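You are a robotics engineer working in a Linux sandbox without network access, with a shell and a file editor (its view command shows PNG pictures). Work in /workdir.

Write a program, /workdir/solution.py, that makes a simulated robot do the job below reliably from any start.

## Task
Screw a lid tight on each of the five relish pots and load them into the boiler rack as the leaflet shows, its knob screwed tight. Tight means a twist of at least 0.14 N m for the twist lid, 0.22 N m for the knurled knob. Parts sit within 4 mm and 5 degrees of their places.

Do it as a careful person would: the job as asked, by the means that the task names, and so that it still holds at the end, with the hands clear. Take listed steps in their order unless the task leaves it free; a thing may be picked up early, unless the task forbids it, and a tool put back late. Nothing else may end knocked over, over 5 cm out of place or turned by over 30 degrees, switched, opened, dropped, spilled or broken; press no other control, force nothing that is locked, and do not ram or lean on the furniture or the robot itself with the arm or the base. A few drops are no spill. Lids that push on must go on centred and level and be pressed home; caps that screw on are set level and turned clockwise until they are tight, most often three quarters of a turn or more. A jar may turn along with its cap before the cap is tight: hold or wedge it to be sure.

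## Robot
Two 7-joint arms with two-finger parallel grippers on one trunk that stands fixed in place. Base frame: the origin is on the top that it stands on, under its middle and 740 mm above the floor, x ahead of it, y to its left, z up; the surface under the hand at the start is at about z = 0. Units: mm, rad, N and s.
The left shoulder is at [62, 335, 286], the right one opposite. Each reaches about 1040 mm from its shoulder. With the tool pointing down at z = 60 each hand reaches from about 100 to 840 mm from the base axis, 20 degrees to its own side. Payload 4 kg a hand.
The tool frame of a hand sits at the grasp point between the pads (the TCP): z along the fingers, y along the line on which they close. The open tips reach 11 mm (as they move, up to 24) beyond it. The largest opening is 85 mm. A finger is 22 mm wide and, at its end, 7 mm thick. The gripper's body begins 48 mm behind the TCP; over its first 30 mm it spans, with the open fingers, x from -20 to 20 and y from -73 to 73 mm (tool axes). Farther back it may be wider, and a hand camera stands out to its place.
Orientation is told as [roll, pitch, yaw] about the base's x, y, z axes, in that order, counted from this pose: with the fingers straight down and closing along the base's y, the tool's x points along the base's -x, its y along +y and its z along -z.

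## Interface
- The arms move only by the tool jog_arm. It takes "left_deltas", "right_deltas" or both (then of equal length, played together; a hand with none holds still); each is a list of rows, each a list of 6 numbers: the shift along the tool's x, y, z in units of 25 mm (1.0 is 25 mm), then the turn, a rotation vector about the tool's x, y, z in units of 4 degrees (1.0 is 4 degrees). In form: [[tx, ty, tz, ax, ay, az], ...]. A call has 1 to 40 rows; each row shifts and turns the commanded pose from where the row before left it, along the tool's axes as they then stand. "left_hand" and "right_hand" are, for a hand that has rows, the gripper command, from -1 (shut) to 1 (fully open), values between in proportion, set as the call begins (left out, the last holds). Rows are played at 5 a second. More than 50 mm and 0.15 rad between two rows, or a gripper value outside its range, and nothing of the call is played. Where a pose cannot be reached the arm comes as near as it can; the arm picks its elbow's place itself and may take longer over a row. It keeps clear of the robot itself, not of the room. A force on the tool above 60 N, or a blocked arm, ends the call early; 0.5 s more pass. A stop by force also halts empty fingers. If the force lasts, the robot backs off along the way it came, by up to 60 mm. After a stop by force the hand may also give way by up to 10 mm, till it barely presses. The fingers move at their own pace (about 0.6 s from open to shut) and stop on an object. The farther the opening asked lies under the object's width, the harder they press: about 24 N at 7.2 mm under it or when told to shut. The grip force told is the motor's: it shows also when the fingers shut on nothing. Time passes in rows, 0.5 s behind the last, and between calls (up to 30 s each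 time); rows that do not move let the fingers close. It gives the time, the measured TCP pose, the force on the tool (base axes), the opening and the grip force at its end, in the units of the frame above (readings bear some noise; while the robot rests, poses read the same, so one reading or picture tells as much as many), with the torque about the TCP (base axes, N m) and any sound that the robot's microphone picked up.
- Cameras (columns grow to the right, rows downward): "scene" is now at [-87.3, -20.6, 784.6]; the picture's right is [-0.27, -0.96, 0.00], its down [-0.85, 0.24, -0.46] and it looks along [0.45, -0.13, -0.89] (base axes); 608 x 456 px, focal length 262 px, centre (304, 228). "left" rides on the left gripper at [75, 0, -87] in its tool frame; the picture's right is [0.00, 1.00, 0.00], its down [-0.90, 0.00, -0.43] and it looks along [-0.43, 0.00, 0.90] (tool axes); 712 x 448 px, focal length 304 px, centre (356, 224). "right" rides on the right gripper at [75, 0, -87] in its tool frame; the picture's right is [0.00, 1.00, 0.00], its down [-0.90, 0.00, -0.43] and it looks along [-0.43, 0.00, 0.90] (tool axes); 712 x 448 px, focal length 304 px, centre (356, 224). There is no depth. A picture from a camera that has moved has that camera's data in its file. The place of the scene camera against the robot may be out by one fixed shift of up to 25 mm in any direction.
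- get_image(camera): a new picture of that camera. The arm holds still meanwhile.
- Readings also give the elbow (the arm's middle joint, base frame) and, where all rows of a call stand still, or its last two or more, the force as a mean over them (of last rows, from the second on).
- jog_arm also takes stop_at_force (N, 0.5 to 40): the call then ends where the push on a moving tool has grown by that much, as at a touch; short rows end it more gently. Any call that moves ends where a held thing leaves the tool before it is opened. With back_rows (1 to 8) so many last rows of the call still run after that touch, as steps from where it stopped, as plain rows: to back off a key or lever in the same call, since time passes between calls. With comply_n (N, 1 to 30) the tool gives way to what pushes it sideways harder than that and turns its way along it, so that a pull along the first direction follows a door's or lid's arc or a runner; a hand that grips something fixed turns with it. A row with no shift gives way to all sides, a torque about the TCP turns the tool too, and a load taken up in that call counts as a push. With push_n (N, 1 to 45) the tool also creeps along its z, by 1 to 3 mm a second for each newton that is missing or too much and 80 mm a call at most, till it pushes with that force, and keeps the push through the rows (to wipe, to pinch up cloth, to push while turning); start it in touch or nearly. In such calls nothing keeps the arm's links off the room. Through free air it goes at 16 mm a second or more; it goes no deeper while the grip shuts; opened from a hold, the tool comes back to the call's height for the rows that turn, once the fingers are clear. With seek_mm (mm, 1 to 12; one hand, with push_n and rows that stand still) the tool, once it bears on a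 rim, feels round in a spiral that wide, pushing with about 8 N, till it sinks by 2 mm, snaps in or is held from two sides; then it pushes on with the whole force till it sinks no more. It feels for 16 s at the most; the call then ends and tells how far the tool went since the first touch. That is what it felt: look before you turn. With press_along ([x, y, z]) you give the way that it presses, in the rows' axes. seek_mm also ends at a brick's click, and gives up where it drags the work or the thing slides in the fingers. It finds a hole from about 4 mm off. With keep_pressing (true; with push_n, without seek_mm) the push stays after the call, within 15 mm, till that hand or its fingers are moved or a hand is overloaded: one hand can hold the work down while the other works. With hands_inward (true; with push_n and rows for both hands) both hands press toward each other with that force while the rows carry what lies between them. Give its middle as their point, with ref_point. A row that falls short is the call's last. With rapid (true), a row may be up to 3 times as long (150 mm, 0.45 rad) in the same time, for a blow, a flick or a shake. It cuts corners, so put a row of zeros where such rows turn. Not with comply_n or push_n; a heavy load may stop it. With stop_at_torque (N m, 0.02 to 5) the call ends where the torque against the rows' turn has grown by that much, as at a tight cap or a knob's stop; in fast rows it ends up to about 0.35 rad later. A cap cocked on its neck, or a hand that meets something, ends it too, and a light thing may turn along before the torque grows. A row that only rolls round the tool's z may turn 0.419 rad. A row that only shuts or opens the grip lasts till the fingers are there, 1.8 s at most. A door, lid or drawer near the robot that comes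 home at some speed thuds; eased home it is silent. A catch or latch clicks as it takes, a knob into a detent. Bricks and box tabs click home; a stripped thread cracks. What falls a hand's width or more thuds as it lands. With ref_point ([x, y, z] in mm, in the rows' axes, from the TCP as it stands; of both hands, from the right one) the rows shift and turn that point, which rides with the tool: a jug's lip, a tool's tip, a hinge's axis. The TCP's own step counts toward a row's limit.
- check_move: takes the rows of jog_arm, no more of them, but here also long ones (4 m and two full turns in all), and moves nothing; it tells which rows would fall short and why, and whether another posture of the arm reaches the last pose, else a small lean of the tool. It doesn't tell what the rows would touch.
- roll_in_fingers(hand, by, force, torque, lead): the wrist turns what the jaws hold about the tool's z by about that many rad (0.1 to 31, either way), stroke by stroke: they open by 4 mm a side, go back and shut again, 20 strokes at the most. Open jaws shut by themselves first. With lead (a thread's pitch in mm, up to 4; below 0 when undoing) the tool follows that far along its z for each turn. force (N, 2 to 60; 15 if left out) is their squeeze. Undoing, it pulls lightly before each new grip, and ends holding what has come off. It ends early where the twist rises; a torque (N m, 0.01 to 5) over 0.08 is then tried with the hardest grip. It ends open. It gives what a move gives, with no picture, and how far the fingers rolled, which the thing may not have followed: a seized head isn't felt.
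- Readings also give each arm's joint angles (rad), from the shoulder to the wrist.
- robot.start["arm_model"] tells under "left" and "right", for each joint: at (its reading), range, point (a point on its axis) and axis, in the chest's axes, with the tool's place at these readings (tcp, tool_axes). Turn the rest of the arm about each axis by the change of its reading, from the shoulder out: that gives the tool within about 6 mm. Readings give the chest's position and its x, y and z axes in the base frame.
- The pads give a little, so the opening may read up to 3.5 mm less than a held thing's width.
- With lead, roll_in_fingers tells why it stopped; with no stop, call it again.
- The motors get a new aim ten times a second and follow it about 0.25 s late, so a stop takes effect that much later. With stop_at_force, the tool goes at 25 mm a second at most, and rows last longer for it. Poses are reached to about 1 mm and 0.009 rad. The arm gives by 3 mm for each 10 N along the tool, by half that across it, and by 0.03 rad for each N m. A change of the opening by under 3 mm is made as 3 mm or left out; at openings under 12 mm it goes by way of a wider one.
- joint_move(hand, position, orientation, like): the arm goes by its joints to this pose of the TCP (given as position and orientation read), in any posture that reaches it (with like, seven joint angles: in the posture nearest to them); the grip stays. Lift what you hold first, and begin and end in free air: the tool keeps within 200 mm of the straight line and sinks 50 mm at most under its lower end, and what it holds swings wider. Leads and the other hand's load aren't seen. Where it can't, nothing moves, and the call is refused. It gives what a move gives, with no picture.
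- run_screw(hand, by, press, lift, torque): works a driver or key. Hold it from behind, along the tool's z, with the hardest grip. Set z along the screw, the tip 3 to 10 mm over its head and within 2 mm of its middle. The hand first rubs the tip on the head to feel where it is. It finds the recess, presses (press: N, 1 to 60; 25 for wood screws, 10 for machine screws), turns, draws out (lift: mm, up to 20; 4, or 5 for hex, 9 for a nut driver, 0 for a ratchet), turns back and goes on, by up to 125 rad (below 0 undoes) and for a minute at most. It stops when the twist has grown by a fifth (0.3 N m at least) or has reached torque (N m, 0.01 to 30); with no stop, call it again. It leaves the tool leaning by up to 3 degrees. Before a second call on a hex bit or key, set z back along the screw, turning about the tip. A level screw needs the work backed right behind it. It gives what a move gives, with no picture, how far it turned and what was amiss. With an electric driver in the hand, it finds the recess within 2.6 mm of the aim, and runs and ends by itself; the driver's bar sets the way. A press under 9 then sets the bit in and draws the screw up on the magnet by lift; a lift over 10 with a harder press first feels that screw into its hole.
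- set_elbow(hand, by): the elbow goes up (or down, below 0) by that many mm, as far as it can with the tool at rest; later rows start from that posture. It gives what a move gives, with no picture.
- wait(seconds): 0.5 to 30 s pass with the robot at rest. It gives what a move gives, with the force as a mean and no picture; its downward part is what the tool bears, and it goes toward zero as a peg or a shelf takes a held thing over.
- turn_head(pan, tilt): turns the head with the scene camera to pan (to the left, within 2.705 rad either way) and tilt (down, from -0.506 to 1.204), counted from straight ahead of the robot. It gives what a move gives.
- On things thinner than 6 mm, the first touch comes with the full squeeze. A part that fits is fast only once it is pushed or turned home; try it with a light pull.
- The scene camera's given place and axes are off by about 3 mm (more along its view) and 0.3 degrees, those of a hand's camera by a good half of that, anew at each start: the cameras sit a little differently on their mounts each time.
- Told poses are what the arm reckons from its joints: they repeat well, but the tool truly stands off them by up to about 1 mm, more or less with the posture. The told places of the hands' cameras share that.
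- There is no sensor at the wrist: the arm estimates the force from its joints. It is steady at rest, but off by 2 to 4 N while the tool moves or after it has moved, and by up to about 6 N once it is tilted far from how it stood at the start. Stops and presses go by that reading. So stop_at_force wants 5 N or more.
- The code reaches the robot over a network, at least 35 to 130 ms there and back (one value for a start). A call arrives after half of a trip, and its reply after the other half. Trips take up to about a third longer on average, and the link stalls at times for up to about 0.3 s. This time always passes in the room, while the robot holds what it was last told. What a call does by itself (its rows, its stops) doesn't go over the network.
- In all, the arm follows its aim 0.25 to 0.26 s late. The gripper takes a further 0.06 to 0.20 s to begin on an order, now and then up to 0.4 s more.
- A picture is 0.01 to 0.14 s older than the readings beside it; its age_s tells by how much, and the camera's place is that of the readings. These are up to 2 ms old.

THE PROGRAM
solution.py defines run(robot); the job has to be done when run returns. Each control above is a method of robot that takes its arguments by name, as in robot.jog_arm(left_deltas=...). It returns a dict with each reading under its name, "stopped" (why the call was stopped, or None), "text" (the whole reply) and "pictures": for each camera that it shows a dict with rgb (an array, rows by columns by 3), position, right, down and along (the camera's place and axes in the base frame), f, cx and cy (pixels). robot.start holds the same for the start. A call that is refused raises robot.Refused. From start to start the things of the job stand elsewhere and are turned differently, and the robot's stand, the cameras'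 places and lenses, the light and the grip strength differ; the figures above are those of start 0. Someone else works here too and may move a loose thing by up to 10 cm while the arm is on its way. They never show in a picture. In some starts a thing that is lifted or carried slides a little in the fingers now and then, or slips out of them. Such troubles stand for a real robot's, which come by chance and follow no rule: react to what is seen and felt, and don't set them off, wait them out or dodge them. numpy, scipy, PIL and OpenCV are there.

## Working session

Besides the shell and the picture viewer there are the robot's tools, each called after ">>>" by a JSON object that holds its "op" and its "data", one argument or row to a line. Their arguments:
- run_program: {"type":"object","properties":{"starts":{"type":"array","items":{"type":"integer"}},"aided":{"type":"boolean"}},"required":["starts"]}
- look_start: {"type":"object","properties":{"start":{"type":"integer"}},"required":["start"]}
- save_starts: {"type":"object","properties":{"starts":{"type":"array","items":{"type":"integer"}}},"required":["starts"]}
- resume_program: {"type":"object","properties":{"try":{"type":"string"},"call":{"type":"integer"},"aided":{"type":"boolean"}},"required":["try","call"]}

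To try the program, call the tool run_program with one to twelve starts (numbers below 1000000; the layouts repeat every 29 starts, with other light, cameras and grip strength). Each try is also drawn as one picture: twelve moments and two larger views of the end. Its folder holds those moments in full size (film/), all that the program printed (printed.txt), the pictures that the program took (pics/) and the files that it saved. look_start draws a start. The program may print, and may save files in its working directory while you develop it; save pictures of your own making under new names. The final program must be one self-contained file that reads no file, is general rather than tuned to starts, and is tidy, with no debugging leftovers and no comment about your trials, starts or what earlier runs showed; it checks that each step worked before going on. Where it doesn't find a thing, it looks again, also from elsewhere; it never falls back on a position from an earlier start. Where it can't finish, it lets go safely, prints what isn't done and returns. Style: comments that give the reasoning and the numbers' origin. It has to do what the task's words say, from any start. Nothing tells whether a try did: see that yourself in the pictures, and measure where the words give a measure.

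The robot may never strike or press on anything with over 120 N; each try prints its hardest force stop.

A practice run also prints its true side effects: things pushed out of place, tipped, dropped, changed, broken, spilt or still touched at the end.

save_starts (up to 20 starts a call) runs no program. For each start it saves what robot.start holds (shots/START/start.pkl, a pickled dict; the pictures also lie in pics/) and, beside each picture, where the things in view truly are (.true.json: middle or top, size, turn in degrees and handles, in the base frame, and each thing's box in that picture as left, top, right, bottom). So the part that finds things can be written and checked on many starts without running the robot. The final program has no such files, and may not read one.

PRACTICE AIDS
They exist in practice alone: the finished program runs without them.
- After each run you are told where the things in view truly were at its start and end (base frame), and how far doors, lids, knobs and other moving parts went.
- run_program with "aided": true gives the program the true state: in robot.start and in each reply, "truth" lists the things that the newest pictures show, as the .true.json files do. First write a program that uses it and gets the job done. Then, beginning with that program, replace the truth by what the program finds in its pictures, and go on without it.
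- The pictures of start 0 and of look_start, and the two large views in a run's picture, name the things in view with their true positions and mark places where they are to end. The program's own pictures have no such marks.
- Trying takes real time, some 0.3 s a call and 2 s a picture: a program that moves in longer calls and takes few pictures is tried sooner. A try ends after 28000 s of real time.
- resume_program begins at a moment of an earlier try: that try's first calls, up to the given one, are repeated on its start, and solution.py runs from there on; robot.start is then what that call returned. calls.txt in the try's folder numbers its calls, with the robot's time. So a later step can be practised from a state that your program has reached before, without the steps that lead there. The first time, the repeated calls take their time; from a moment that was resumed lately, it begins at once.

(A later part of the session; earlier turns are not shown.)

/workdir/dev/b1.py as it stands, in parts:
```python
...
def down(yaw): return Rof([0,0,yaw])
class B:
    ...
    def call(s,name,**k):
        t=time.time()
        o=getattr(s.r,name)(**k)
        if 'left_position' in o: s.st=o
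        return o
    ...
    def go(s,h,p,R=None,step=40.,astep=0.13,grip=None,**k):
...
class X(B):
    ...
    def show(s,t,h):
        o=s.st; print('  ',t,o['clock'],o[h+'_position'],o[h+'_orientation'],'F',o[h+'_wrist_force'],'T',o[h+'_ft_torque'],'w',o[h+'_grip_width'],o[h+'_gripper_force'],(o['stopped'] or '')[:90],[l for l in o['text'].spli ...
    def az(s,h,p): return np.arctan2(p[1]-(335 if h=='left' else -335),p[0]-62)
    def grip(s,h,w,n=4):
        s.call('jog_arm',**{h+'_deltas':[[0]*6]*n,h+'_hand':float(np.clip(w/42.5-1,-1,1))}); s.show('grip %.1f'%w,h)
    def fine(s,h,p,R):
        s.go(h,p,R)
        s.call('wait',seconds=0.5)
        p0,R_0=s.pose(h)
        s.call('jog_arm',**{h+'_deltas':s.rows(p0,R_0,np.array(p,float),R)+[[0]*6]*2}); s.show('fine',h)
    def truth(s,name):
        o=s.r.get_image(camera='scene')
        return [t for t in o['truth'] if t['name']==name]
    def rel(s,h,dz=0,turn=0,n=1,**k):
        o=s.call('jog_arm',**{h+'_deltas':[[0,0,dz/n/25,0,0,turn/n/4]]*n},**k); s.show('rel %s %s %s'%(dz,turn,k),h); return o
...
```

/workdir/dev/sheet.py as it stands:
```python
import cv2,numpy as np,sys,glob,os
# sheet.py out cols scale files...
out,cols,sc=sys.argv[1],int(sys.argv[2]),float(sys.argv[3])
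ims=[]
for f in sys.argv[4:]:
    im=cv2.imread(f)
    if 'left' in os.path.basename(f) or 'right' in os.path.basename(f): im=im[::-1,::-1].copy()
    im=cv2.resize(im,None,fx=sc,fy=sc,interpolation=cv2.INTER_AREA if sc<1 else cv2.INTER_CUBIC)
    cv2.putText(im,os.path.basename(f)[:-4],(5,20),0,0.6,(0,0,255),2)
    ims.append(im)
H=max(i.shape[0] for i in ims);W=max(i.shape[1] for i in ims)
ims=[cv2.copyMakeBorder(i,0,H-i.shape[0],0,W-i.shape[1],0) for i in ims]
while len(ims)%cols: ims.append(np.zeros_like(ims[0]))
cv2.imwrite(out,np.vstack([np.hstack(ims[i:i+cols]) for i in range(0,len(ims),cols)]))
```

View /workdir/v/a.png

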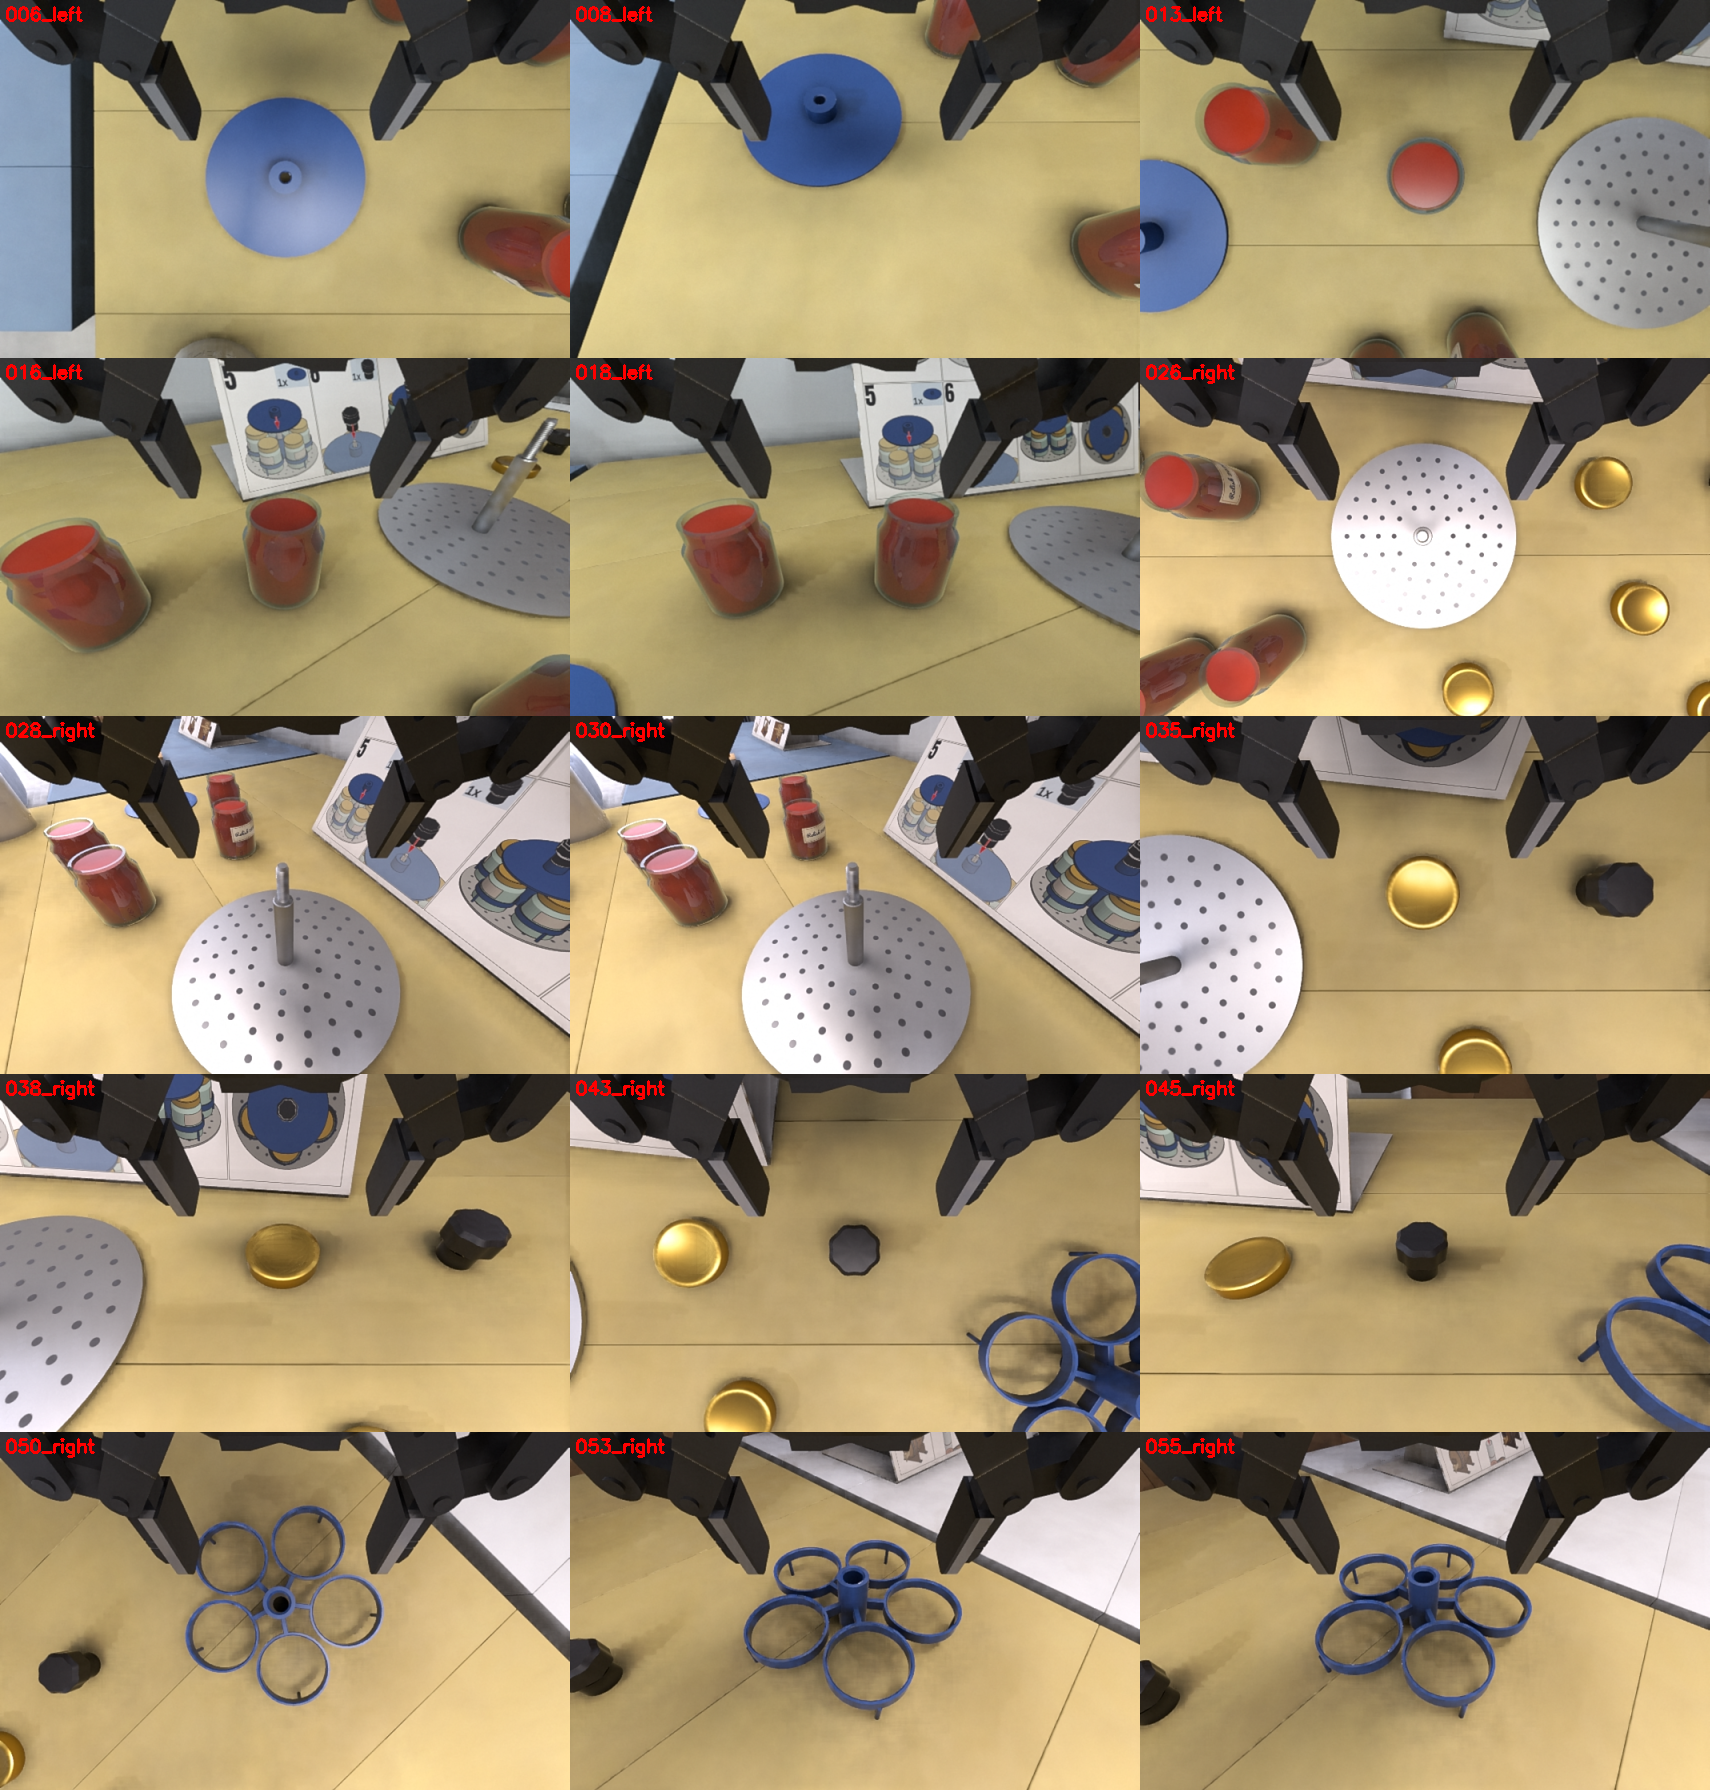

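```bash
cd /workdir && tail -30 runs/009_start27/printed.txt | cut -c1-250; cat dev/b1.py > solution.py; cat >> solution.py <<'EOF'
def run(robot):
    b=X(robot); h='right'
    def tr(name):
        o=robot.get_image(camera='scene')
        for t in o['truth']:
            if t['name'] in name: print('      ',t['name'],t['centre'],t['yaw'],t['tilt'],t['foot_top_z'])
    def near(names):
        for t in b.st['truth']:
            if t['name'] in names: print('      ',t['name'],t['centre'],t['yaw'],t['tilt'],t['foot_top_z'])
    b.grip(h,60)
    b.go(h,[219.5,-19.2,200])
    print(b.st['right_joint angles'],b.st['right_elbow'],b.st['left_joint angles'],b.st['left_elbow'])
    b.go(h,[350,-335,250],down(np.pi))
    print(b.st['right_joint angles'],b.st['right_elbow'])
    o=b.call('set_elbow',hand=h,by=200); print(o['text'][-300:]); print(b.st['right_joint angles'],b.st['right_elbow'],b.st['clock'])
    rack=np.array(b.truth('boiler rack')[0]['centre'][:2]); d=np.array(b.truth('clamp disc')[0]['centre'][:2]); print(rack,d)
    h='left'
    R=down(b.az(h,d)+np.pi)
    b.go(h,[*d,150],R); b.grip(h,45); robot.get_image(camera=h)
    print(b.st['left_joint angles'],b.st['left_elbow'])
    b.fine(h,[*d,50],R); b.go(h,[*d,28.5],R); b.grip(h,0,6); robot.get_image(camera=h)
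    b.go(h,[*d,160],R); robot.get_image(camera=h); near(['clamp disc'])
    R=down(b.az(h,rack)+np.pi)
    b.go(h,[*rack,160],R); robot.get_image(camera=h); near(['clamp disc'])
    print(b.st['left_joint angles'],b.st['left_elbow'])
    b.fine(h,[*rack,134],R);robot.get_image(camera=h); near(['clamp disc'])
    b.rel(h,dz=40,n=20,stop_at_force=6); robot.get_image(camera=h); near(['clamp disc','boiler rack'])
    b.grip(h,45); b.go(h,[*rack,200],R); robot.get_image(camera=h); near(['clamp disc','boiler rack'])
    b.go(h,[350,335,250],down(np.pi))
    h='right'
    k=b.truth('knurled knob')[0]; print(k); d=np.array(k['centre'][:2])
    R=down(b.az(h,d)+np.pi)
    b.go(h,[*d,150],R); b.grip(h,55); robot.get_image(camera=h)
    b.fine(h,[*d,60],R); b.go(h,[*d,38],R); b.grip(h,0,6); robot.get_image(camera=h)
    b.go(h,[*d,180],R); robot.get_image(camera=h); near(['knurled knob'])
    R=down(b.az(h,rack)+np.pi)
    b.go(h,[*rack,180],R); robot.get_image(camera=h)
    b.fine(h,[*rack,146],R);robot.get_image(camera=h); near(['knurled knob'])
    b.rel(h,dz=20,n=14,stop_at_force=6); robot.get_image(camera=h); near(['knurled knob','boiler rack'])
    b.rel(h,n=3,push_n=5)
    for i in range(4):
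        b.rel(h,turn=30,n=3,push_n=5); near(['knurled knob'])
    for i in range(4):
        o=b.call('roll_in_fingers',hand=h,by=6.28,force=30,torque=0.3,lead=1.25); b.show('roll',h); near(['knurled knob','boiler rack'])
    robot.get_image(camera=h)
EOF
```

```text
       [('boiler rack', [275.0, -17.0, 52.0], -97.0, 0), ('ring divider', [273.0, -12.0, 30.0], -160.0, 0)]
   rel 0 20 {'push_n': 10} 144.6 [219.5, -20.3, 87.4] [0.002, 0.002, 0.065] F [-1.0, -3.8, 13.0] T [0.21, 0.2, 0.27] w 51.7 42.0  []
       [('relish pot', [219.0, -20.0, 38.0], -35.0, 0), ('twist lid', [219.0, -20.0, 71.0], 38.0, 0)]
   rel 0 20 {'push_n': 10} 146.0 [219.7, -20.2, 87.2] [0.002, 0.0, -0.283] F [-0.6, -1.6, 9.5] T [-0.02, -0.03, 0.18] w 51.7 42.0  []
       [('relish pot', [219.0, -20.0, 38.0], -35.0, 0), ('twist lid', [219.0, -20.0, 71.0], 18.0, 0)]
   rel 0 20 {'push_n': 10} 147.4 [219.7, -20.1, 86.9] [0.002, 0.0, -0.632] F [-1.3, -2.1, 9.1] T [0.16, -0.03, 0.23] w 51.7 41.2  []
       [('relish pot', [219.0, -20.0, 38.0], -35.0, 0), ('twist lid', [219.0, -20.0, 71.0], -2.0, 0)]
   rel 0 20 {'push_n': 10} 148.9 [219.5, -19.8, 86.5] [0.004, 0.0, -0.981] F [-0.5, -2.3, 8.2] T [0.24, 0.11, 0.28] w 51.7 41.8  []
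       [('relish pot', [219.0, -20.0, 38.0], -35.0, 0), ('twist lid', [219.0, -20.0, 70.0], -22.0, 0)]
   rel 0 20 {'push_n': 10} 150.3 [219.6, -19.6, 86.2] [0.004, 0.0, -1.327] F [0.0, -2.7, 10.0] T [0.23, 0.18, 0.33] w 51.7 41.7  []
       [('relish pot', [219.0, -20.0, 38.0], -36.0, 0), ('twist lid', [219.0, -20.0, 70.0], -42.0, 0)]
   rel 0 20 {'push_n': 10} 151.7 [219.9, -19.7, 85.7] [0.003, 0.0, -1.679] F [-1.1, -3.2, 10.0] T [0.09, -0.05, 0.25] w 51.7 41.9  []
       [('relish pot', [219.0, -20.0, 38.0], -36.0, 0), ('twist lid', [219.0, -20.0, 70.0], -62.0, 0)]
   rel 0 20 {'push_n': 10} 153.2 [220.0, -19.6, 85.4] [0.004, 0.0, -2.025] F [-0.6, -2.8, 9.2] T [0.25, 0.04, 0.24] w 51.7 41.8  []
       [('relish pot', [220.0, -20.0, 38.0], -36.0, 0), ('twist lid', [219.0, -20.0, 69.0], -82.0, 0)]
   rel 0 20 {'push_n': 10} 154.6 [219.9, -19.4, 85.3] [0.004, 0.002, -2.374] F [-0.6, -3.6, 9.2] T [0.2, 0.04, 0.4] w 51.7 41.7  []
       [('relish pot', [219.0, -20.0, 38.0], -36.0, 0), ('twist lid', [219.0, -20.0, 69.0], -102.0, 0)]
   rel 0 20 {'push_n': 10} 156.1 [220.3, -19.3, 85.1] [0.0, 0.003, -2.719] F [0.3, -2.6, 9.7] T [0.07, -0.18, 0.18] w 51.7 41.7  []
       [('relish pot', [220.0, -20.0, 38.0], -44.0, 0), ('twist lid', [220.0, -20.0, 69.0], -122.0, 0)]
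   rel 0 20 {'push_n': 10} 157.6 [220.8, -19.6, 84.9] [0.0, 0.004, -3.068] F [1.0, -2.3, 11.3] T [0.04, 0.05, 0.3] w 51.7 41.7  []
       [('relish pot', [220.0, -20.0, 38.0], -61.0, 0), ('twist lid', [220.0, -20.0, 69.0], -142.0, 0)]
   rel 0 20 {'push_n': 10} 159.0 [219.7, -19.8, 84.8] [-0.002, 0.002, 2.862] F [-1.1, -2.6, 10.4] T [0.07, -0.03, 0.29] w 51.7 41.5  []
       [('relish pot', [219.0, -20.0, 38.0], -81.0, 0), ('twist lid', [219.0, -20.0, 69.0], -162.0, 0)]
   rel 0 20 {'push_n': 10} 160.6 [219.9, -19.7, 84.7] [-0.003, 0.003, 2.517] F [1.0, -1.8, 8.6] T [0.1, 0.07, 0.44] w 51.7 42.0  []
       [('relish pot', [219.0, -20.0, 38.0], -100.0, 0), ('twist lid', [219.0, -20.0, 69.0], 178.0, 0)]
   rel 0 20 {'push_n': 10} 162.1 [220.4, -18.8, 84.7] [-0.002, 0.0, 2.164] F [-0.4, -1.7, 12.0] T [0.16, -0.02, 0.29] w 51.7 42.0  []
       [('relish pot', [220.0, -19.0, 38.0], -120.0, 0), ('twist lid', [220.0, -19.0, 69.0], 158.0, 0)]
   rel 0 20 {'push_n': 10} 163.5 [219.9, -19.1, 84.7] [-0.002, 0.0, 1.815] F [-1.3, -0.3, 8.9] T [0.11, 0.08, 0.32] w 51.7 42.3  []
       [('relish pot', [219.0, -19.0, 38.0], -140.0, 0), ('twist lid', [219.0, -19.0, 69.0], 138.0, 0)]
[1.459, 0.485, 0.49, 2.152, -0.405, 0.59, -2.004]
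```

>>> {"op": "resume_program", "data": {
  "try": "runs/009_start27",
  "call": 114,
  "aided": true
}}

```text
start 27: the program ran to its end; ended at 362 s after 59 calls; force stops 0; side effects: none; picture: runs/013_start27/film.png
truly, at the start (base frame, mm): boiler rack middle [275.0, -17.0, 52.0], turned -97.0 degrees; ring divider middle [444.0, -432.0, 26.0], turned 129.0 degrees; relish pot middle [382.0, 208.0, 34.0], turned -89.0 degrees; relish pot middle [263.0, 148.0, 34.0], turned -80.0 degrees; relish pot middle [160.0, 308.0, 34.0], turned 108.0 degrees; relish pot middle [294.0, 292.0, 34.0], turned 100.0 degrees; relish pot middle [495.0, 245.0, 34.0], turned -122.0 degrees; clamp disc middle [464.0, 392.0, 9.0], turned 25.0 degrees; twist lid middle [225.0, -339.0, 6.0], turned 179.0 degrees; twist lid middle [149.0, -273.0, 6.0], turned -85.0 degrees; twist lid middle [263.0, -180.0, 6.0], turned -108.0 degrees; twist lid middle [400.0, -199.0, 6.0], turned -76.0 degrees; twist lid middle [96.0, -73.0, 6.0], turned -108.0 degrees; knurled knob middle [431.0, -108.0, 17.0], turned 166.0 degrees; leaflet middle [638.0, -30.0, 133.0], turned -94.0 degrees
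truly, at the end (base frame, mm): boiler rack middle [275.0, -16.0, 52.0], turned -97.0 degrees; ring divider middle [273.0, -11.0, 30.0], turned -159.0 degrees; relish pot middle [256.0, 36.0, 38.0], turned -136.0 degrees; relish pot middle [219.0, -19.0, 38.0], turned -139.0 degrees; relish pot middle [160.0, 308.0, 34.0], turned 108.0 degrees; relish pot middle [294.0, 292.0, 34.0], turned 100.0 degrees; relish pot middle [495.0, 245.0, 34.0], turned -122.0 degrees; clamp disc middle [466.0, 392.0, 9.0], turned 22.0 degrees; twist lid middle [225.0, -339.0, 6.0], turned 179.0 degrees; twist lid middle [149.0, -273.0, 6.0], turned -85.0 degrees; twist lid middle [219.0, -19.0, 69.0], turned 139.0 degrees; twist lid middle [400.0, -199.0, 6.0], turned -76.0 degrees; twist lid middle [96.0, -73.0, 6.0], turned -108.0 degrees; knurled knob middle [275.0, -16.0, 112.0], turned 71.0 degrees; leaflet middle [638.0, -30.0, 133.0], turned -94.0 degrees
62] F [0.3, -1.9, -0.7] T [0.36, 0.15, 0.22] w 36.1 41.8  []
       knurled knob [275.0, -17.0, 125.0] -170.0 1 [108.0, 142.0]
   rel 20 0 {'stop_at_force': 6} 220.3 [275.5, -16.2, 137.9] [0.0, 0.005, -2.162] F [-0.3, 1.6, -0.4] T [0.15, -0.12, 0.15] w 36.1 41.8 stopped in row 7 (right hand): the force on the tool changed by as much as was asked; the  []
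       boiler rack [275.0, -16.0, 52.0] -97.0 0 [0.0, 103.0]
       knurled knob [275.0, -16.0, 117.0] -170.0 0 [101.0, 134.0]
   rel 0 0 {'push_n': 5} 221.7 [275.5, -16.2, 137.9] [0.0, 0.007, -2.162] F [0.7, 0.2, 5.9] T [0.09, -0.07, 0.17] w 36.1 41.5  []
   rel 0 30 {'push_n': 5} 223.1 [275.4, -16.1, 137.8] [0.0, 0.007, -2.685] F [0.3, 0.5, 6.2] T [0.08, 0.13, 0.28] w 36.1 41.9  []
       knurled knob [275.0, -16.0, 117.0] 160.0 0 [101.0, 134.0]
   rel 0 30 {'push_n': 5} 224.6 [275.4, -15.9, 137.7] [-0.002, 0.007, 3.079] F [-0.5, 0.2, 6.7] T [0.18, -0.04, 0.22] w 36.1 42.3  []
       knurled knob [275.0, -16.0, 117.0] 130.0 0 [100.0, 134.0]
   rel 0 30 {'push_n': 5} 226.1 [275.5, -15.7, 137.7] [-0.004, 0.005, 2.557] F [-1.4, 1.1, 4.7] T [0.31, -0.16, 0.22] w 36.1 41.8  []
       knurled knob [275.0, -16.0, 117.0] 100.0 0 [100.0, 133.0]
   rel 0 30 {'push_n': 5} 227.5 [275.6, -15.7, 137.6] [-0.004, 0.0, 2.03] F [2.2, 2.2, 3.7] T [0.09, 0.19, 0.4] w 36.1 42.0  []
       knurled knob [275.0, -16.0, 117.0] 70.0 0 [100.0, 133.0]
   roll 260.8 [275.6, -15.5, 136.5] [-0.011, 0.002, 2.04] F [-0.5, -1.2, 0.6] T [0.27, 0.0, 0.06] w 51.9 0.0  ['fingers rolled: 6.283', 'strokes: 4']
       boiler rack [275.0, -16.0, 52.0] -97.0 0 [0.0, 103.0]
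       knurled knob [275.0, -16.0, 116.0] 71.0 0 [99.0, 132.0]
   roll 294.3 [275.1, -15.4, 135.2] [-0.019, 0.005, 2.037] F [-0.1, -1.1, 0.9] T [0.25, 0.02, 0.24] w 51.9 0.0  ['fingers rolled: 6.283', 'strokes: 4']
       boiler rack [275.0, -16.0, 52.0] -97.0 0 [0.0, 103.0]
       knurled knob [275.0, -16.0, 114.0] 70.0 0 [98.0, 131.0]
   roll 328.2 [275.9, -16.7, 134.4] [-0.028, 0.009, 2.039] F [-1.2, -1.5, 1.7] T [0.35, -0.1, 0.2] w 51.9 0.0  ['fingers rolled: 6.283', 'strokes: 4']
       boiler rack [275.0, -16.0, 52.0] -97.0 0 [0.0, 103.0]
       knurled knob [275.0, -16.0, 113.0] 71.0 0 [97.0, 130.0]
   roll 362.1 [275.0, -15.0, 133.4] [-0.037, 0.014, 2.046] F [0.3, -2.0, -0.8] T [0.39, 0.06, 0.33] w 52.4 0.1  ['fingers rolled: 6.283', 'strokes: 4']
       boiler rack [275.0, -16.0, 52.0] -97.0 0 [0.0, 103.0]
       knurled knob [275.0, -16.0, 112.0] 71.0 0 [95.0, 128.0]
```

```bash
cd /workdir && head -50 runs/013_start27/printed.txt | cut -c1-230; ls runs/013_start27/pics | grep png | tr '\n' ' '
```

```text
   grip 60.0 165.6 [219.9, -19.0, 84.6] [-0.004, -0.002, 1.817] F [0.2, -1.0, -0.4] T [0.14, -0.06, 0.18] w 60.7 0.0  []
go right [219.5 -19.2 200. ] err [ 0.7 -1.  -3.9] [ 0.06 -0.05  0.52] None t 166.8 F [-0.1, -0.5, -1.2] T [0.18, -0.07, 0.1] w 60.7 0.1
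[1.6, 0.253, 0.625, 2.004, -0.182, 0.934, -2.217] [63.0, -221.1, 692.0] [0.243, -0.031, 0.248, 1.911, 0.012, 1.262, -0.002] [50.1, 337.8, 706.0]
go right [ 350. -335.  250.] err [0.2 0.9 1.8] [-0.4  -0.11 -0.21] None t 170.0 F [0.8, 0.0, 1.7] T [0.0, 0.26, 0.21] w 60.7 0.0
[0.941, 0.007, 0.976, 2.046, 0.0, 1.091, 0.038] [71.9, -328.0, 706.9]
0
right_joint angles: [0.941, 0.007, 0.976, 2.047, 0.0, 1.091, 0.038]
right_elbow: [71.9, -328.0, 706.9]
right hand out of reach, approached as far as the arm can: row 1
chest position: [-0.0, 0.1, 285.8]
chest axes: [[1.0, 0.0, 0.0], [0.0, 1.0, 0.0], [0.0, 0.0, 1.0]]
head pan, tilt: [-0.033, 1.119]
[0.941, 0.007, 0.976, 2.047, 0.0, 1.091, 0.038] [71.9, -328.0, 706.9] 170.9
[275. -17.] [464. 392.]
go left [464. 392. 150.] err [0.2 0.9 0. ] [0.17 0.   0.07] None t 173.6 F [-0.3, -2.4, 1.0] T [0.39, 0.04, 0.13] w 60.7 0.0
   grip 45.0 175.3 [464.2, 392.9, 149.9] [-0.003, 0.0, -3.002] F [-0.2, -2.5, 0.9] T [0.4, 0.06, 0.12] w 44.9 0.1  []
[0.063, 0.433, 0.298, 1.88, -0.161, 0.852, 0.176] [237.7, 323.8, 667.0]
go left [464. 392.  50.] err [-0.2 -0.3  0.4] [-0.29  0.11 -0.04] None t 176.8 F [0.4, -1.2, 0.6] T [0.17, 0.16, 0.03] w 44.9 0.1
   fine 179.2 [463.7, 391.7, 50.4] [0.005, 0.002, -3.0] F [1.5, -1.6, 1.0] T [0.21, 0.33, 0.08] w 44.9 0.0  []
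go left [464.  392.   28.5] err [-0.3  0.5 -0.7] [ 0.29 -0.4  -0.04] None t 180.1 F [0.3, -0.5, 3.0] T [0.2, -0.01, 0.0] w 44.9 0.1
   grip 0.0 182.3 [463.7, 392.3, 27.8] [-0.005, -0.007, -3.002] F [-0.4, -0.9, 2.8] T [0.37, -0.14, -0.03] w 26.0 42.0  []
go left [464. 392. 160.] err [ -0.5   0.  -32.1] [0.29 0.06 0.07] stopped in row 4 (left hand): the held thing left the tool; the commanded pose is now the measured one t 183.6 F [0.8, -0.7, 2.4] T [0.3, 0.09, -0.24] w 0.0 33.8
       clamp disc [466.0, 392.0, 9.0] 22.0 0 [0.0, 18.0]
go left [275. -17. 160.] err [-0.1 -0.5 -0.4] [0.23 0.11 0.17] None t 186.9 F [0.3, 0.2, 1.9] T [0.11, 0.4, -0.07] w 0.0 33.8
       clamp disc [466.0, 392.0, 9.0] 22.0 0 [0.0, 18.0]
[0.899, 0.417, -0.161, 1.859, 0.091, 0.869, -0.075] [170.0, 199.9, 670.9]
go left [275. -17. 134.] err [0.4 0.4 0.3] [-0.29 -0.    0.06] None t 187.9 F [-1.4, 0.6, 3.3] T [0.05, -0.11, -0.06] w 0.0 33.3
   fine 190.2 [274.2, -17.3, 133.3] [-0.004, -0.002, 2.12] F [-0.6, -1.6, 3.0] T [0.35, 0.09, -0.09] w 0.0 33.7  []
       clamp disc [466.0, 392.0, 9.0] 22.0 0 [0.0, 18.0]
   rel 40 0 {'stop_at_force': 6} 192.3 [274.7, -16.5, 126.9] [-0.004, -0.002, 2.12] F [-0.3, 0.3, 2.6] T [0.17, 0.08, -0.12] w 0.0 34.4 stopped in row 6 (left hand): the force on the tool changed by as much as was asked; the c []
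       boiler rack [275.0, -17.0, 52.0] -98.0 0 [0.0, 103.0]
       clamp disc [466.0, 392.0, 9.0] 22.0 0 [0.0, 18.0]
   grip 45.0 194.2 [274.8, -16.8, 127.2] [-0.004, -0.002, 2.12] F [0.2, -0.1, 1.0] T [0.02, 0.09, -0.19] w 45.1 0.1  []
go left [275. -17. 200.] err [-0.5  0.1  0. ] [-0.23  0.06  0.17] None t 195.3 F [0.4, -0.5, 1.1] T [0.3, 0.04, 0.01] w 45.1 0.0
       boiler rack [275.0, -17.0, 52.0] -98.0 0 [0.0, 103.0]
       clamp disc [466.0, 392.0, 9.0] 22.0 0 [0.0, 18.0]
go left [350. 335. 250.] err [ 0.  -1.5  0.3] [-0.11  0.29 -0.26] None t 198.8 F [0.7, -0.1, 1.6] T [0.16, 0.04, -0.12] w 45.1 0.1
{'name': 'knurled knob', 'centre': [431.0, -108.0, 17.0], 'size': [36.0, 36.0, 33.0], 'yaw': 166.0, 'tilt': 0, 'foot_top_z': [0.0, 33.0]}
go right [ 431. -108.  150.] err [-0.4  0.1  0. ] [ 0.29 -0.06  0.22] None t 201.2 F [-0.1, -1.1, 0.9] T [0.23, 0.07, 0.27] w 60.7 0.1
   grip 55.0 202.8 [430.7, -107.9, 150.1] [-0.005, 0.0, -2.594] F [0.4, -0.5, 1.4] T [0.18, 0.16, 0.25] w 54.8 0.0  []
go right [ 431. -108.   60.] err [0.3 0.6 0.4] [ 0.    0.23 -0.29] None t 205.0 F [-1.7, -2.6, -0.1] T [0.39, -0.18, 0.21] w 54.8 0.0
   fine 208.2 [431.1, -109.1, 60.5] [0.007, -0.002, -2.593] F [1.0, -1.3, 1.4] T [0.52, 0.31, 0.24] w 54.8 0.1  []
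go right [ 431. -108.   38.] err [ 0.5 -0.7 -0.7] [ 0.17 -0.29  0.22] None t 209.0 F [1.5, -0.4, -1.3] T [0.11, 0.35, 0.2] w 54.8 0.2
   grip 0.0 211.3 [431.0, -108.3, 37.6] [-0.005, -0.003, -2.594] F [0.8, -0.4, 1.9] T [0.1, 0.22, 0.2] w 36.1 41.4  []
go right [ 431. -108.  180.] err [-0.6  0.2  0.4] [ 0.    0.11 -0.29] None t 213.0 F [-0.1, -1.0, -0.7] T [0.21, 0.04, 0.19] w 36.1 41.5
       knurled knob [430.0, -108.0, 159.0] 166.0 1 [143.0, 176.0]
go right [275. -17. 180.] err [ 0.  -0.4 -0.7] [-0.11 -0.17  0.06] None t 214.8 F [0.0, -2.1, 0.6] T [0.4, -0.02, 0.15] w 36.1 41.4
go right [275. -17. 146.] err [ 0.6  0.5 -0.2] [ 0.   -0.17  0.17] None t 215.8 F [-0.1, -2.2, -1.7] T [0.35, 0.06, 0.23] w 36.1 41.7
   fine 218.2 [275.4, -16.5, 146.2] [-0.003, 0.003, -2.162] F [0.3, -1.9, -0.7] T [0.36, 0.15, 0.22] w 36.1 41.8  []
       knurled knob [275.0, -17.0, 125.0] -170.0 1 [108.0, 142.0]
150_scene.png 151_scene.png 154_left.png 161_left.png 163_left.png 165_left.png 169_left.png 172_left.png 175_left.png 177_scene.png 180_right.png 187_right.png 189_right.png 191_right.png 195_right.png 197_right.png 212_right.png 
```

```bash
cd /workdir && python dev/sheet.py v/a.png 2 1 runs/013_start27/pics/{154,161,163}_left.png runs/013_start27/pics/{187,191,195}_right.png
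```

```text
(no output)
```

View /workdir/v/a.png

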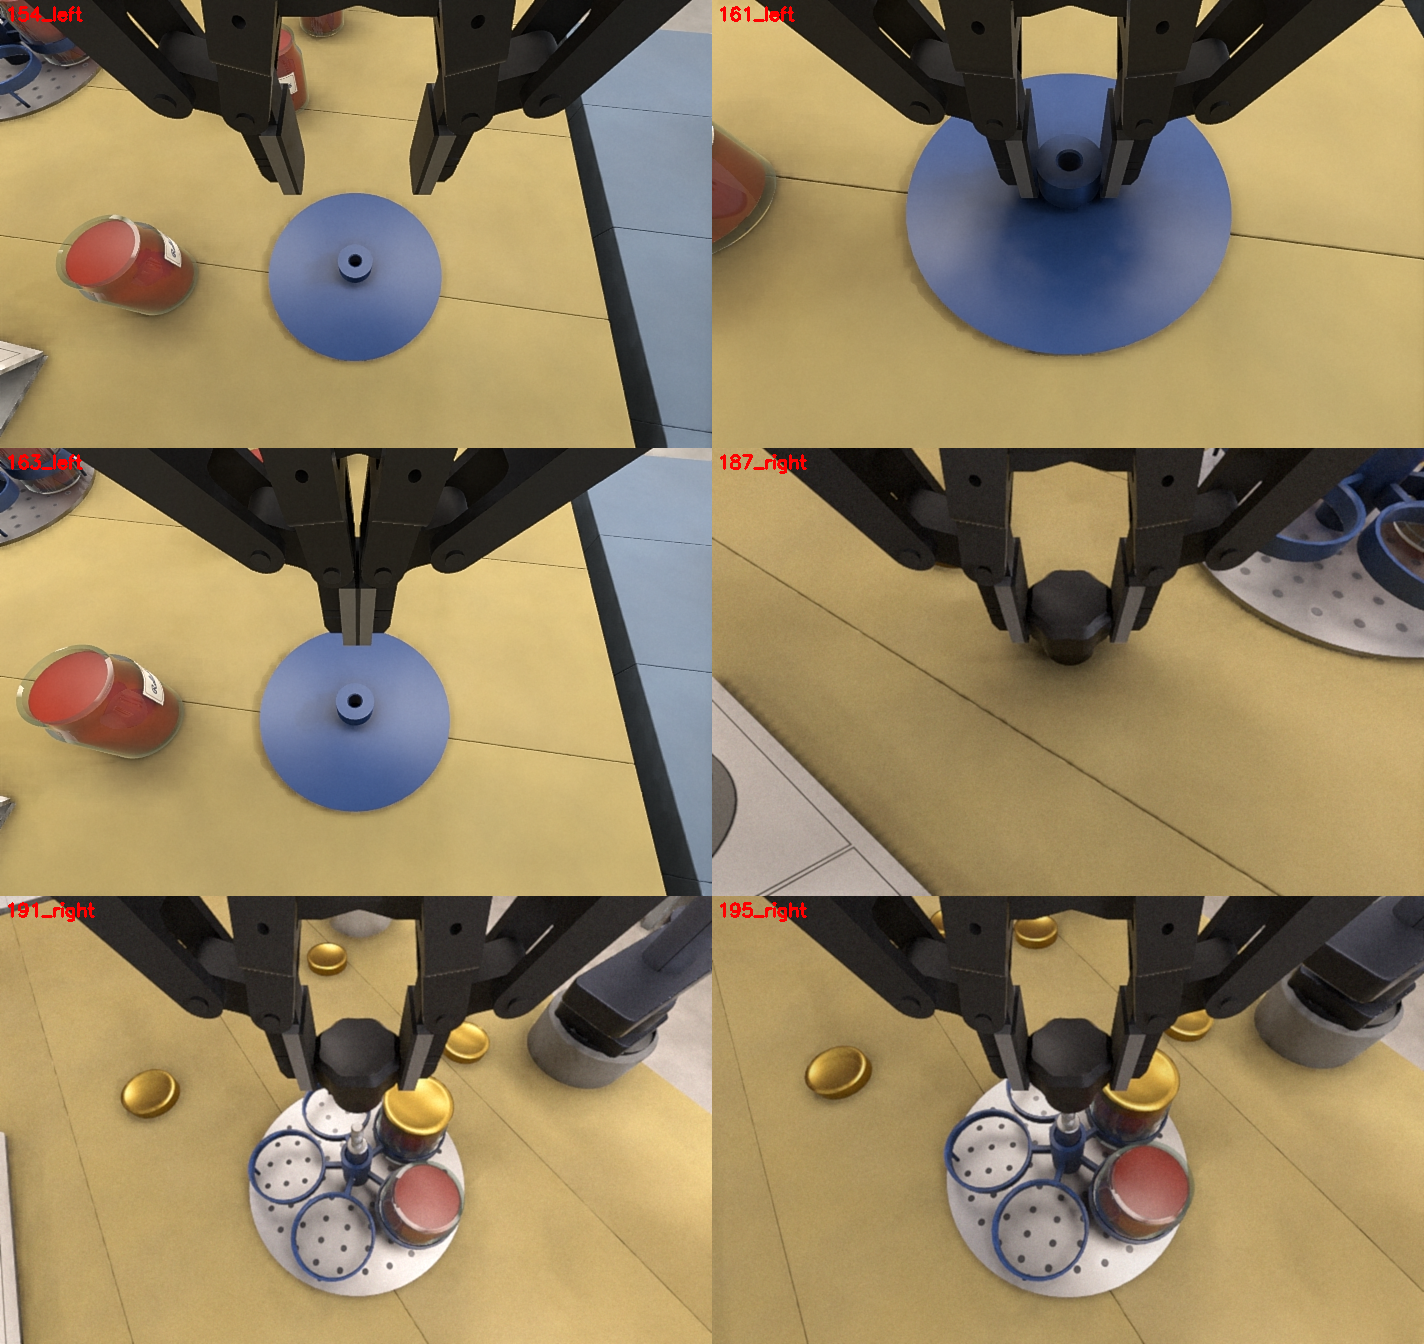

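```bash
cd /workdir && sed -n 124,134p runs/013_start27/calls.txt; cat dev/b1.py > solution.py; cat >> solution.py <<'EOF'
def run(robot):
    b=X(robot); h='left'
    def near(names):
        for t in b.st['truth']:
            if t['name'] in names: print('      ',t['name'],t['centre'],t['yaw'],t['tilt'],t['foot_top_z'])
    b.call('wait',seconds=0.5)
    rack=np.array(b.truth('boiler rack')[0]['centre'][:2]); d=np.array(b.truth('clamp disc')[0]['centre'][:2]); print(rack,d)
    for i in range(3):
        d=np.array(b.truth('clamp disc')[0]['centre'][:2])
        R=down(b.az(h,d)+np.pi)
        b.grip(h,45)
        b.fine(h,[*d,50],R); b.go(h,[*d,29],R); b.grip(h,0,6)
        o=b.go(h,[*d,160],R); robot.get_image(camera=h); near(['clamp disc'])
        if not o['stopped']: break
    R=down(b.az(h,rack)+np.pi)
    b.go(h,[*rack,160],R); robot.get_image(camera=h); near(['clamp disc'])
    b.fine(h,[*rack,134],R);robot.get_image(camera=h); near(['clamp disc'])
    b.rel(h,dz=40,n=20,stop_at_force=6); robot.get_image(camera=h); near(['clamp disc','boiler rack'])
    b.grip(h,45); b.go(h,[*rack,200],R); robot.get_image(camera=h); near(['clamp disc','boiler rack'])
    b.go(h,[350,335,250],down(np.pi))
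    h='right'
    k=b.truth('knurled knob')[0]; d=np.array(k['centre'][:2])
    R=down(b.az(h,d)+np.pi)
    b.go(h,[*d,150],R); b.grip(h,55)
    b.fine(h,[*d,60],R); b.go(h,[*d,38],R); b.grip(h,0,6)
    b.go(h,[*d,180],R); robot.get_image(camera=h); near(['knurled knob'])
    R=down(b.az(h,rack)+np.pi)
    b.go(h,[*rack,180],R); robot.get_image(camera=h)
    b.fine(h,[*rack,146],R);robot.get_image(camera=h); near(['knurled knob'])
    b.rel(h,dz=20,n=14,stop_at_force=6); robot.get_image(camera=h); near(['knurled knob','boiler rack'])
    b.rel(h,turn=90,n=6,push_n=5); near(['knurled knob'])
    o=b.call('roll_in_fingers',hand=h,by=31,force=30,torque=0.3,lead=1.25); b.show('roll',h); near(['knurled knob','boiler rack'])
    for i in range(3):
        o=b.call('roll_in_fingers',hand=h,by=6.28,force=30,torque=0.3,lead=1.25); b.show('roll',h); print(o['text'][-400:]); near(['knurled knob','boiler rack'])
    robot.get_image(camera=h)
EOF
```

```text
124 176.8 s jog_arm
125 177.9 s wait
126 179.2 s jog_arm
127 180.1 s jog_arm
128 182.3 s jog_arm
129 182.4 s get_image
130 183.6 s jog_arm
131 183.7 s get_image
132 186.9 s jog_arm
133 187.0 s get_image
134 187.9 s jog_arm
```

>>> {"op": "resume_program", "data": {
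  "try": "runs/013_start27",
  "call": 130,
  "aided": true
}}

```text
start 27: the program ran to its end; ended at 403 s after 48 calls; force stops 0; side effects: sk rack knob is still touched; picture: runs/014_start27/film.png
truly, at the start (base frame, mm): boiler rack middle [275.0, -17.0, 52.0], turned -97.0 degrees; ring divider middle [444.0, -432.0, 26.0], turned 129.0 degrees; relish pot middle [382.0, 208.0, 34.0], turned -89.0 degrees; relish pot middle [263.0, 148.0, 34.0], turned -80.0 degrees; relish pot middle [160.0, 308.0, 34.0], turned 108.0 degrees; relish pot middle [294.0, 292.0, 34.0], turned 100.0 degrees; relish pot middle [495.0, 245.0, 34.0], turned -122.0 degrees; clamp disc middle [464.0, 392.0, 9.0], turned 25.0 degrees; twist lid middle [225.0, -339.0, 6.0], turned 179.0 degrees; twist lid middle [149.0, -273.0, 6.0], turned -85.0 degrees; twist lid middle [263.0, -180.0, 6.0], turned -108.0 degrees; twist lid middle [400.0, -199.0, 6.0], turned -76.0 degrees; twist lid middle [96.0, -73.0, 6.0], turned -108.0 degrees; knurled knob middle [431.0, -108.0, 17.0], turned 166.0 degrees; leaflet middle [638.0, -30.0, 133.0], turned -94.0 degrees
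truly, at the end (base frame, mm): boiler rack middle [275.0, -17.0, 52.0], turned -98.0 degrees; ring divider middle [273.0, -12.0, 30.0], turned -160.0 degrees; relish pot middle [256.0, 36.0, 38.0], turned -137.0 degrees; relish pot middle [219.0, -19.0, 38.0], turned -140.0 degrees; relish pot middle [160.0, 308.0, 34.0], turned 108.0 degrees; relish pot middle [294.0, 292.0, 34.0], turned 100.0 degrees; relish pot middle [495.0, 245.0, 34.0], turned -122.0 degrees; clamp disc middle [275.0, -17.0, 84.0], turned -45.0 degrees; twist lid middle [225.0, -339.0, 6.0], turned 179.0 degrees; twist lid middle [219.0, -19.0, 69.0], turned 139.0 degrees; twist lid middle [400.0, -199.0, 6.0], turned -76.0 degrees; twist lid middle [96.0, -73.0, 6.0], turned -108.0 degrees; knurled knob middle [275.0, -17.0, 112.0], turned 151.0 degrees; leaflet middle [638.0, -30.0, 133.0], turned -94.0 degrees
[]
       knurled knob [275.0, -17.0, 117.0] 100.0 0 [100.0, 133.0]
   roll 300.8 [275.3, -16.2, 137.7] [0.003, -0.008, 0.286] F [0.6, -1.1, 0.8] T [0.19, 0.1, 0.05] w 52.4 0.1  ['fingers rolled: 14.835', 'strokes: 6']
       boiler rack [275.0, -17.0, 52.0] -98.0 0 [0.0, 103.0]
       knurled knob [275.0, -17.0, 114.0] -30.0 0 [97.0, 130.0]
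   roll 344.1 [275.4, -16.6, 137.3] [-0.015, 0.009, -2.857] F [-0.3, -0.3, 1.5] T [0.21, 0.05, 0.22] w 53.7 0.0  ['fingers rolled: 6.283', 'strokes: 4']
3, 1.5]
right_mean force: [-0.29, -0.2, 1.5]
right_ft_torque: [0.21, 0.05, 0.22]
right_grip_width: 53.7
right_gripper_force: 0.0
right_joint angles: [1.072, 0.387, 0.148, 2.002, -0.093, 0.744, -0.583]
right_elbow: [140.9, -192.0, 675.0]
chest position: [-0.0, 0.1, 285.8]
chest axes: [[1.0, 0.0, 0.0], [0.0, 1.0, 0.0], [0.0, 0.0, 1.0]]
head pan, tilt: [-0.033, 1.119]
fingers rolled: 6.283
strokes: 4
       boiler rack [275.0, -17.0, 52.0] -98.0 0 [0.0, 103.0]
       knurled knob [275.0, -17.0, 113.0] -30.0 0 [96.0, 129.0]
   roll 380.5 [276.3, -16.4, 137.1] [0.005, -0.005, -0.126] F [0.3, -1.5, 1.7] T [0.27, 0.1, 0.21] w 36.1 42.1 the arm has no room for the strokes ['the right upper arm leant on something, up to 6 N', 'fingers rolled: 3.107', 'strokes: 8']
width: 36.1
right_gripper_force: 42.1
right_joint angles: [1.85, 1.145, 1.782, 2.014, -1.105, 1.56, -3.056]
right_elbow: [-33.9, 45.2, 453.8]
the right upper arm leant on something, up to 6 N
chest position: [-0.0, 0.1, 285.8]
chest axes: [[1.0, 0.0, 0.0], [0.0, 1.0, 0.0], [0.0, 0.0, 1.0]]
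head pan, tilt: [-0.033, 1.119]
fingers rolled: 3.107
strokes: 8
stopped: the arm has no room for the strokes
       boiler rack [275.0, -17.0, 52.0] -98.0 0 [0.0, 103.0]
       knurled knob [275.0, -17.0, 112.0] 151.0 0 [96.0, 129.0]
   roll 402.8 [276.4, -16.4, 137.4] [0.005, -0.005, -0.126] F [0.4, -1.1, 1.6] T [0.23, 0.13, 0.2] w 36.1 42.4 the arm has no room for the strokes ['fingers rolled: 0.0', 'strokes: 3']
1.6]
right_ft_torque: [0.23, 0.13, 0.2]
right_grip_width: 36.1
right_gripper_force: 42.4
right_joint angles: [1.85, 1.145, 1.782, 2.014, -1.103, 1.562, -3.058]
right_elbow: [-34.1, 44.0, 453.9]
chest position: [-0.0, 0.1, 285.8]
chest axes: [[1.0, 0.0, 0.0], [0.0, 1.0, 0.0], [0.0, 0.0, 1.0]]
head pan, tilt: [-0.033, 1.119]
fingers rolled: 0.0
strokes: 3
stopped: the arm has no room for the strokes
       boiler rack [275.0, -17.0, 52.0] -98.0 0 [0.0, 103.0]
       knurled knob [275.0, -17.0, 112.0] 151.0 0 [96.0, 129.0]
```

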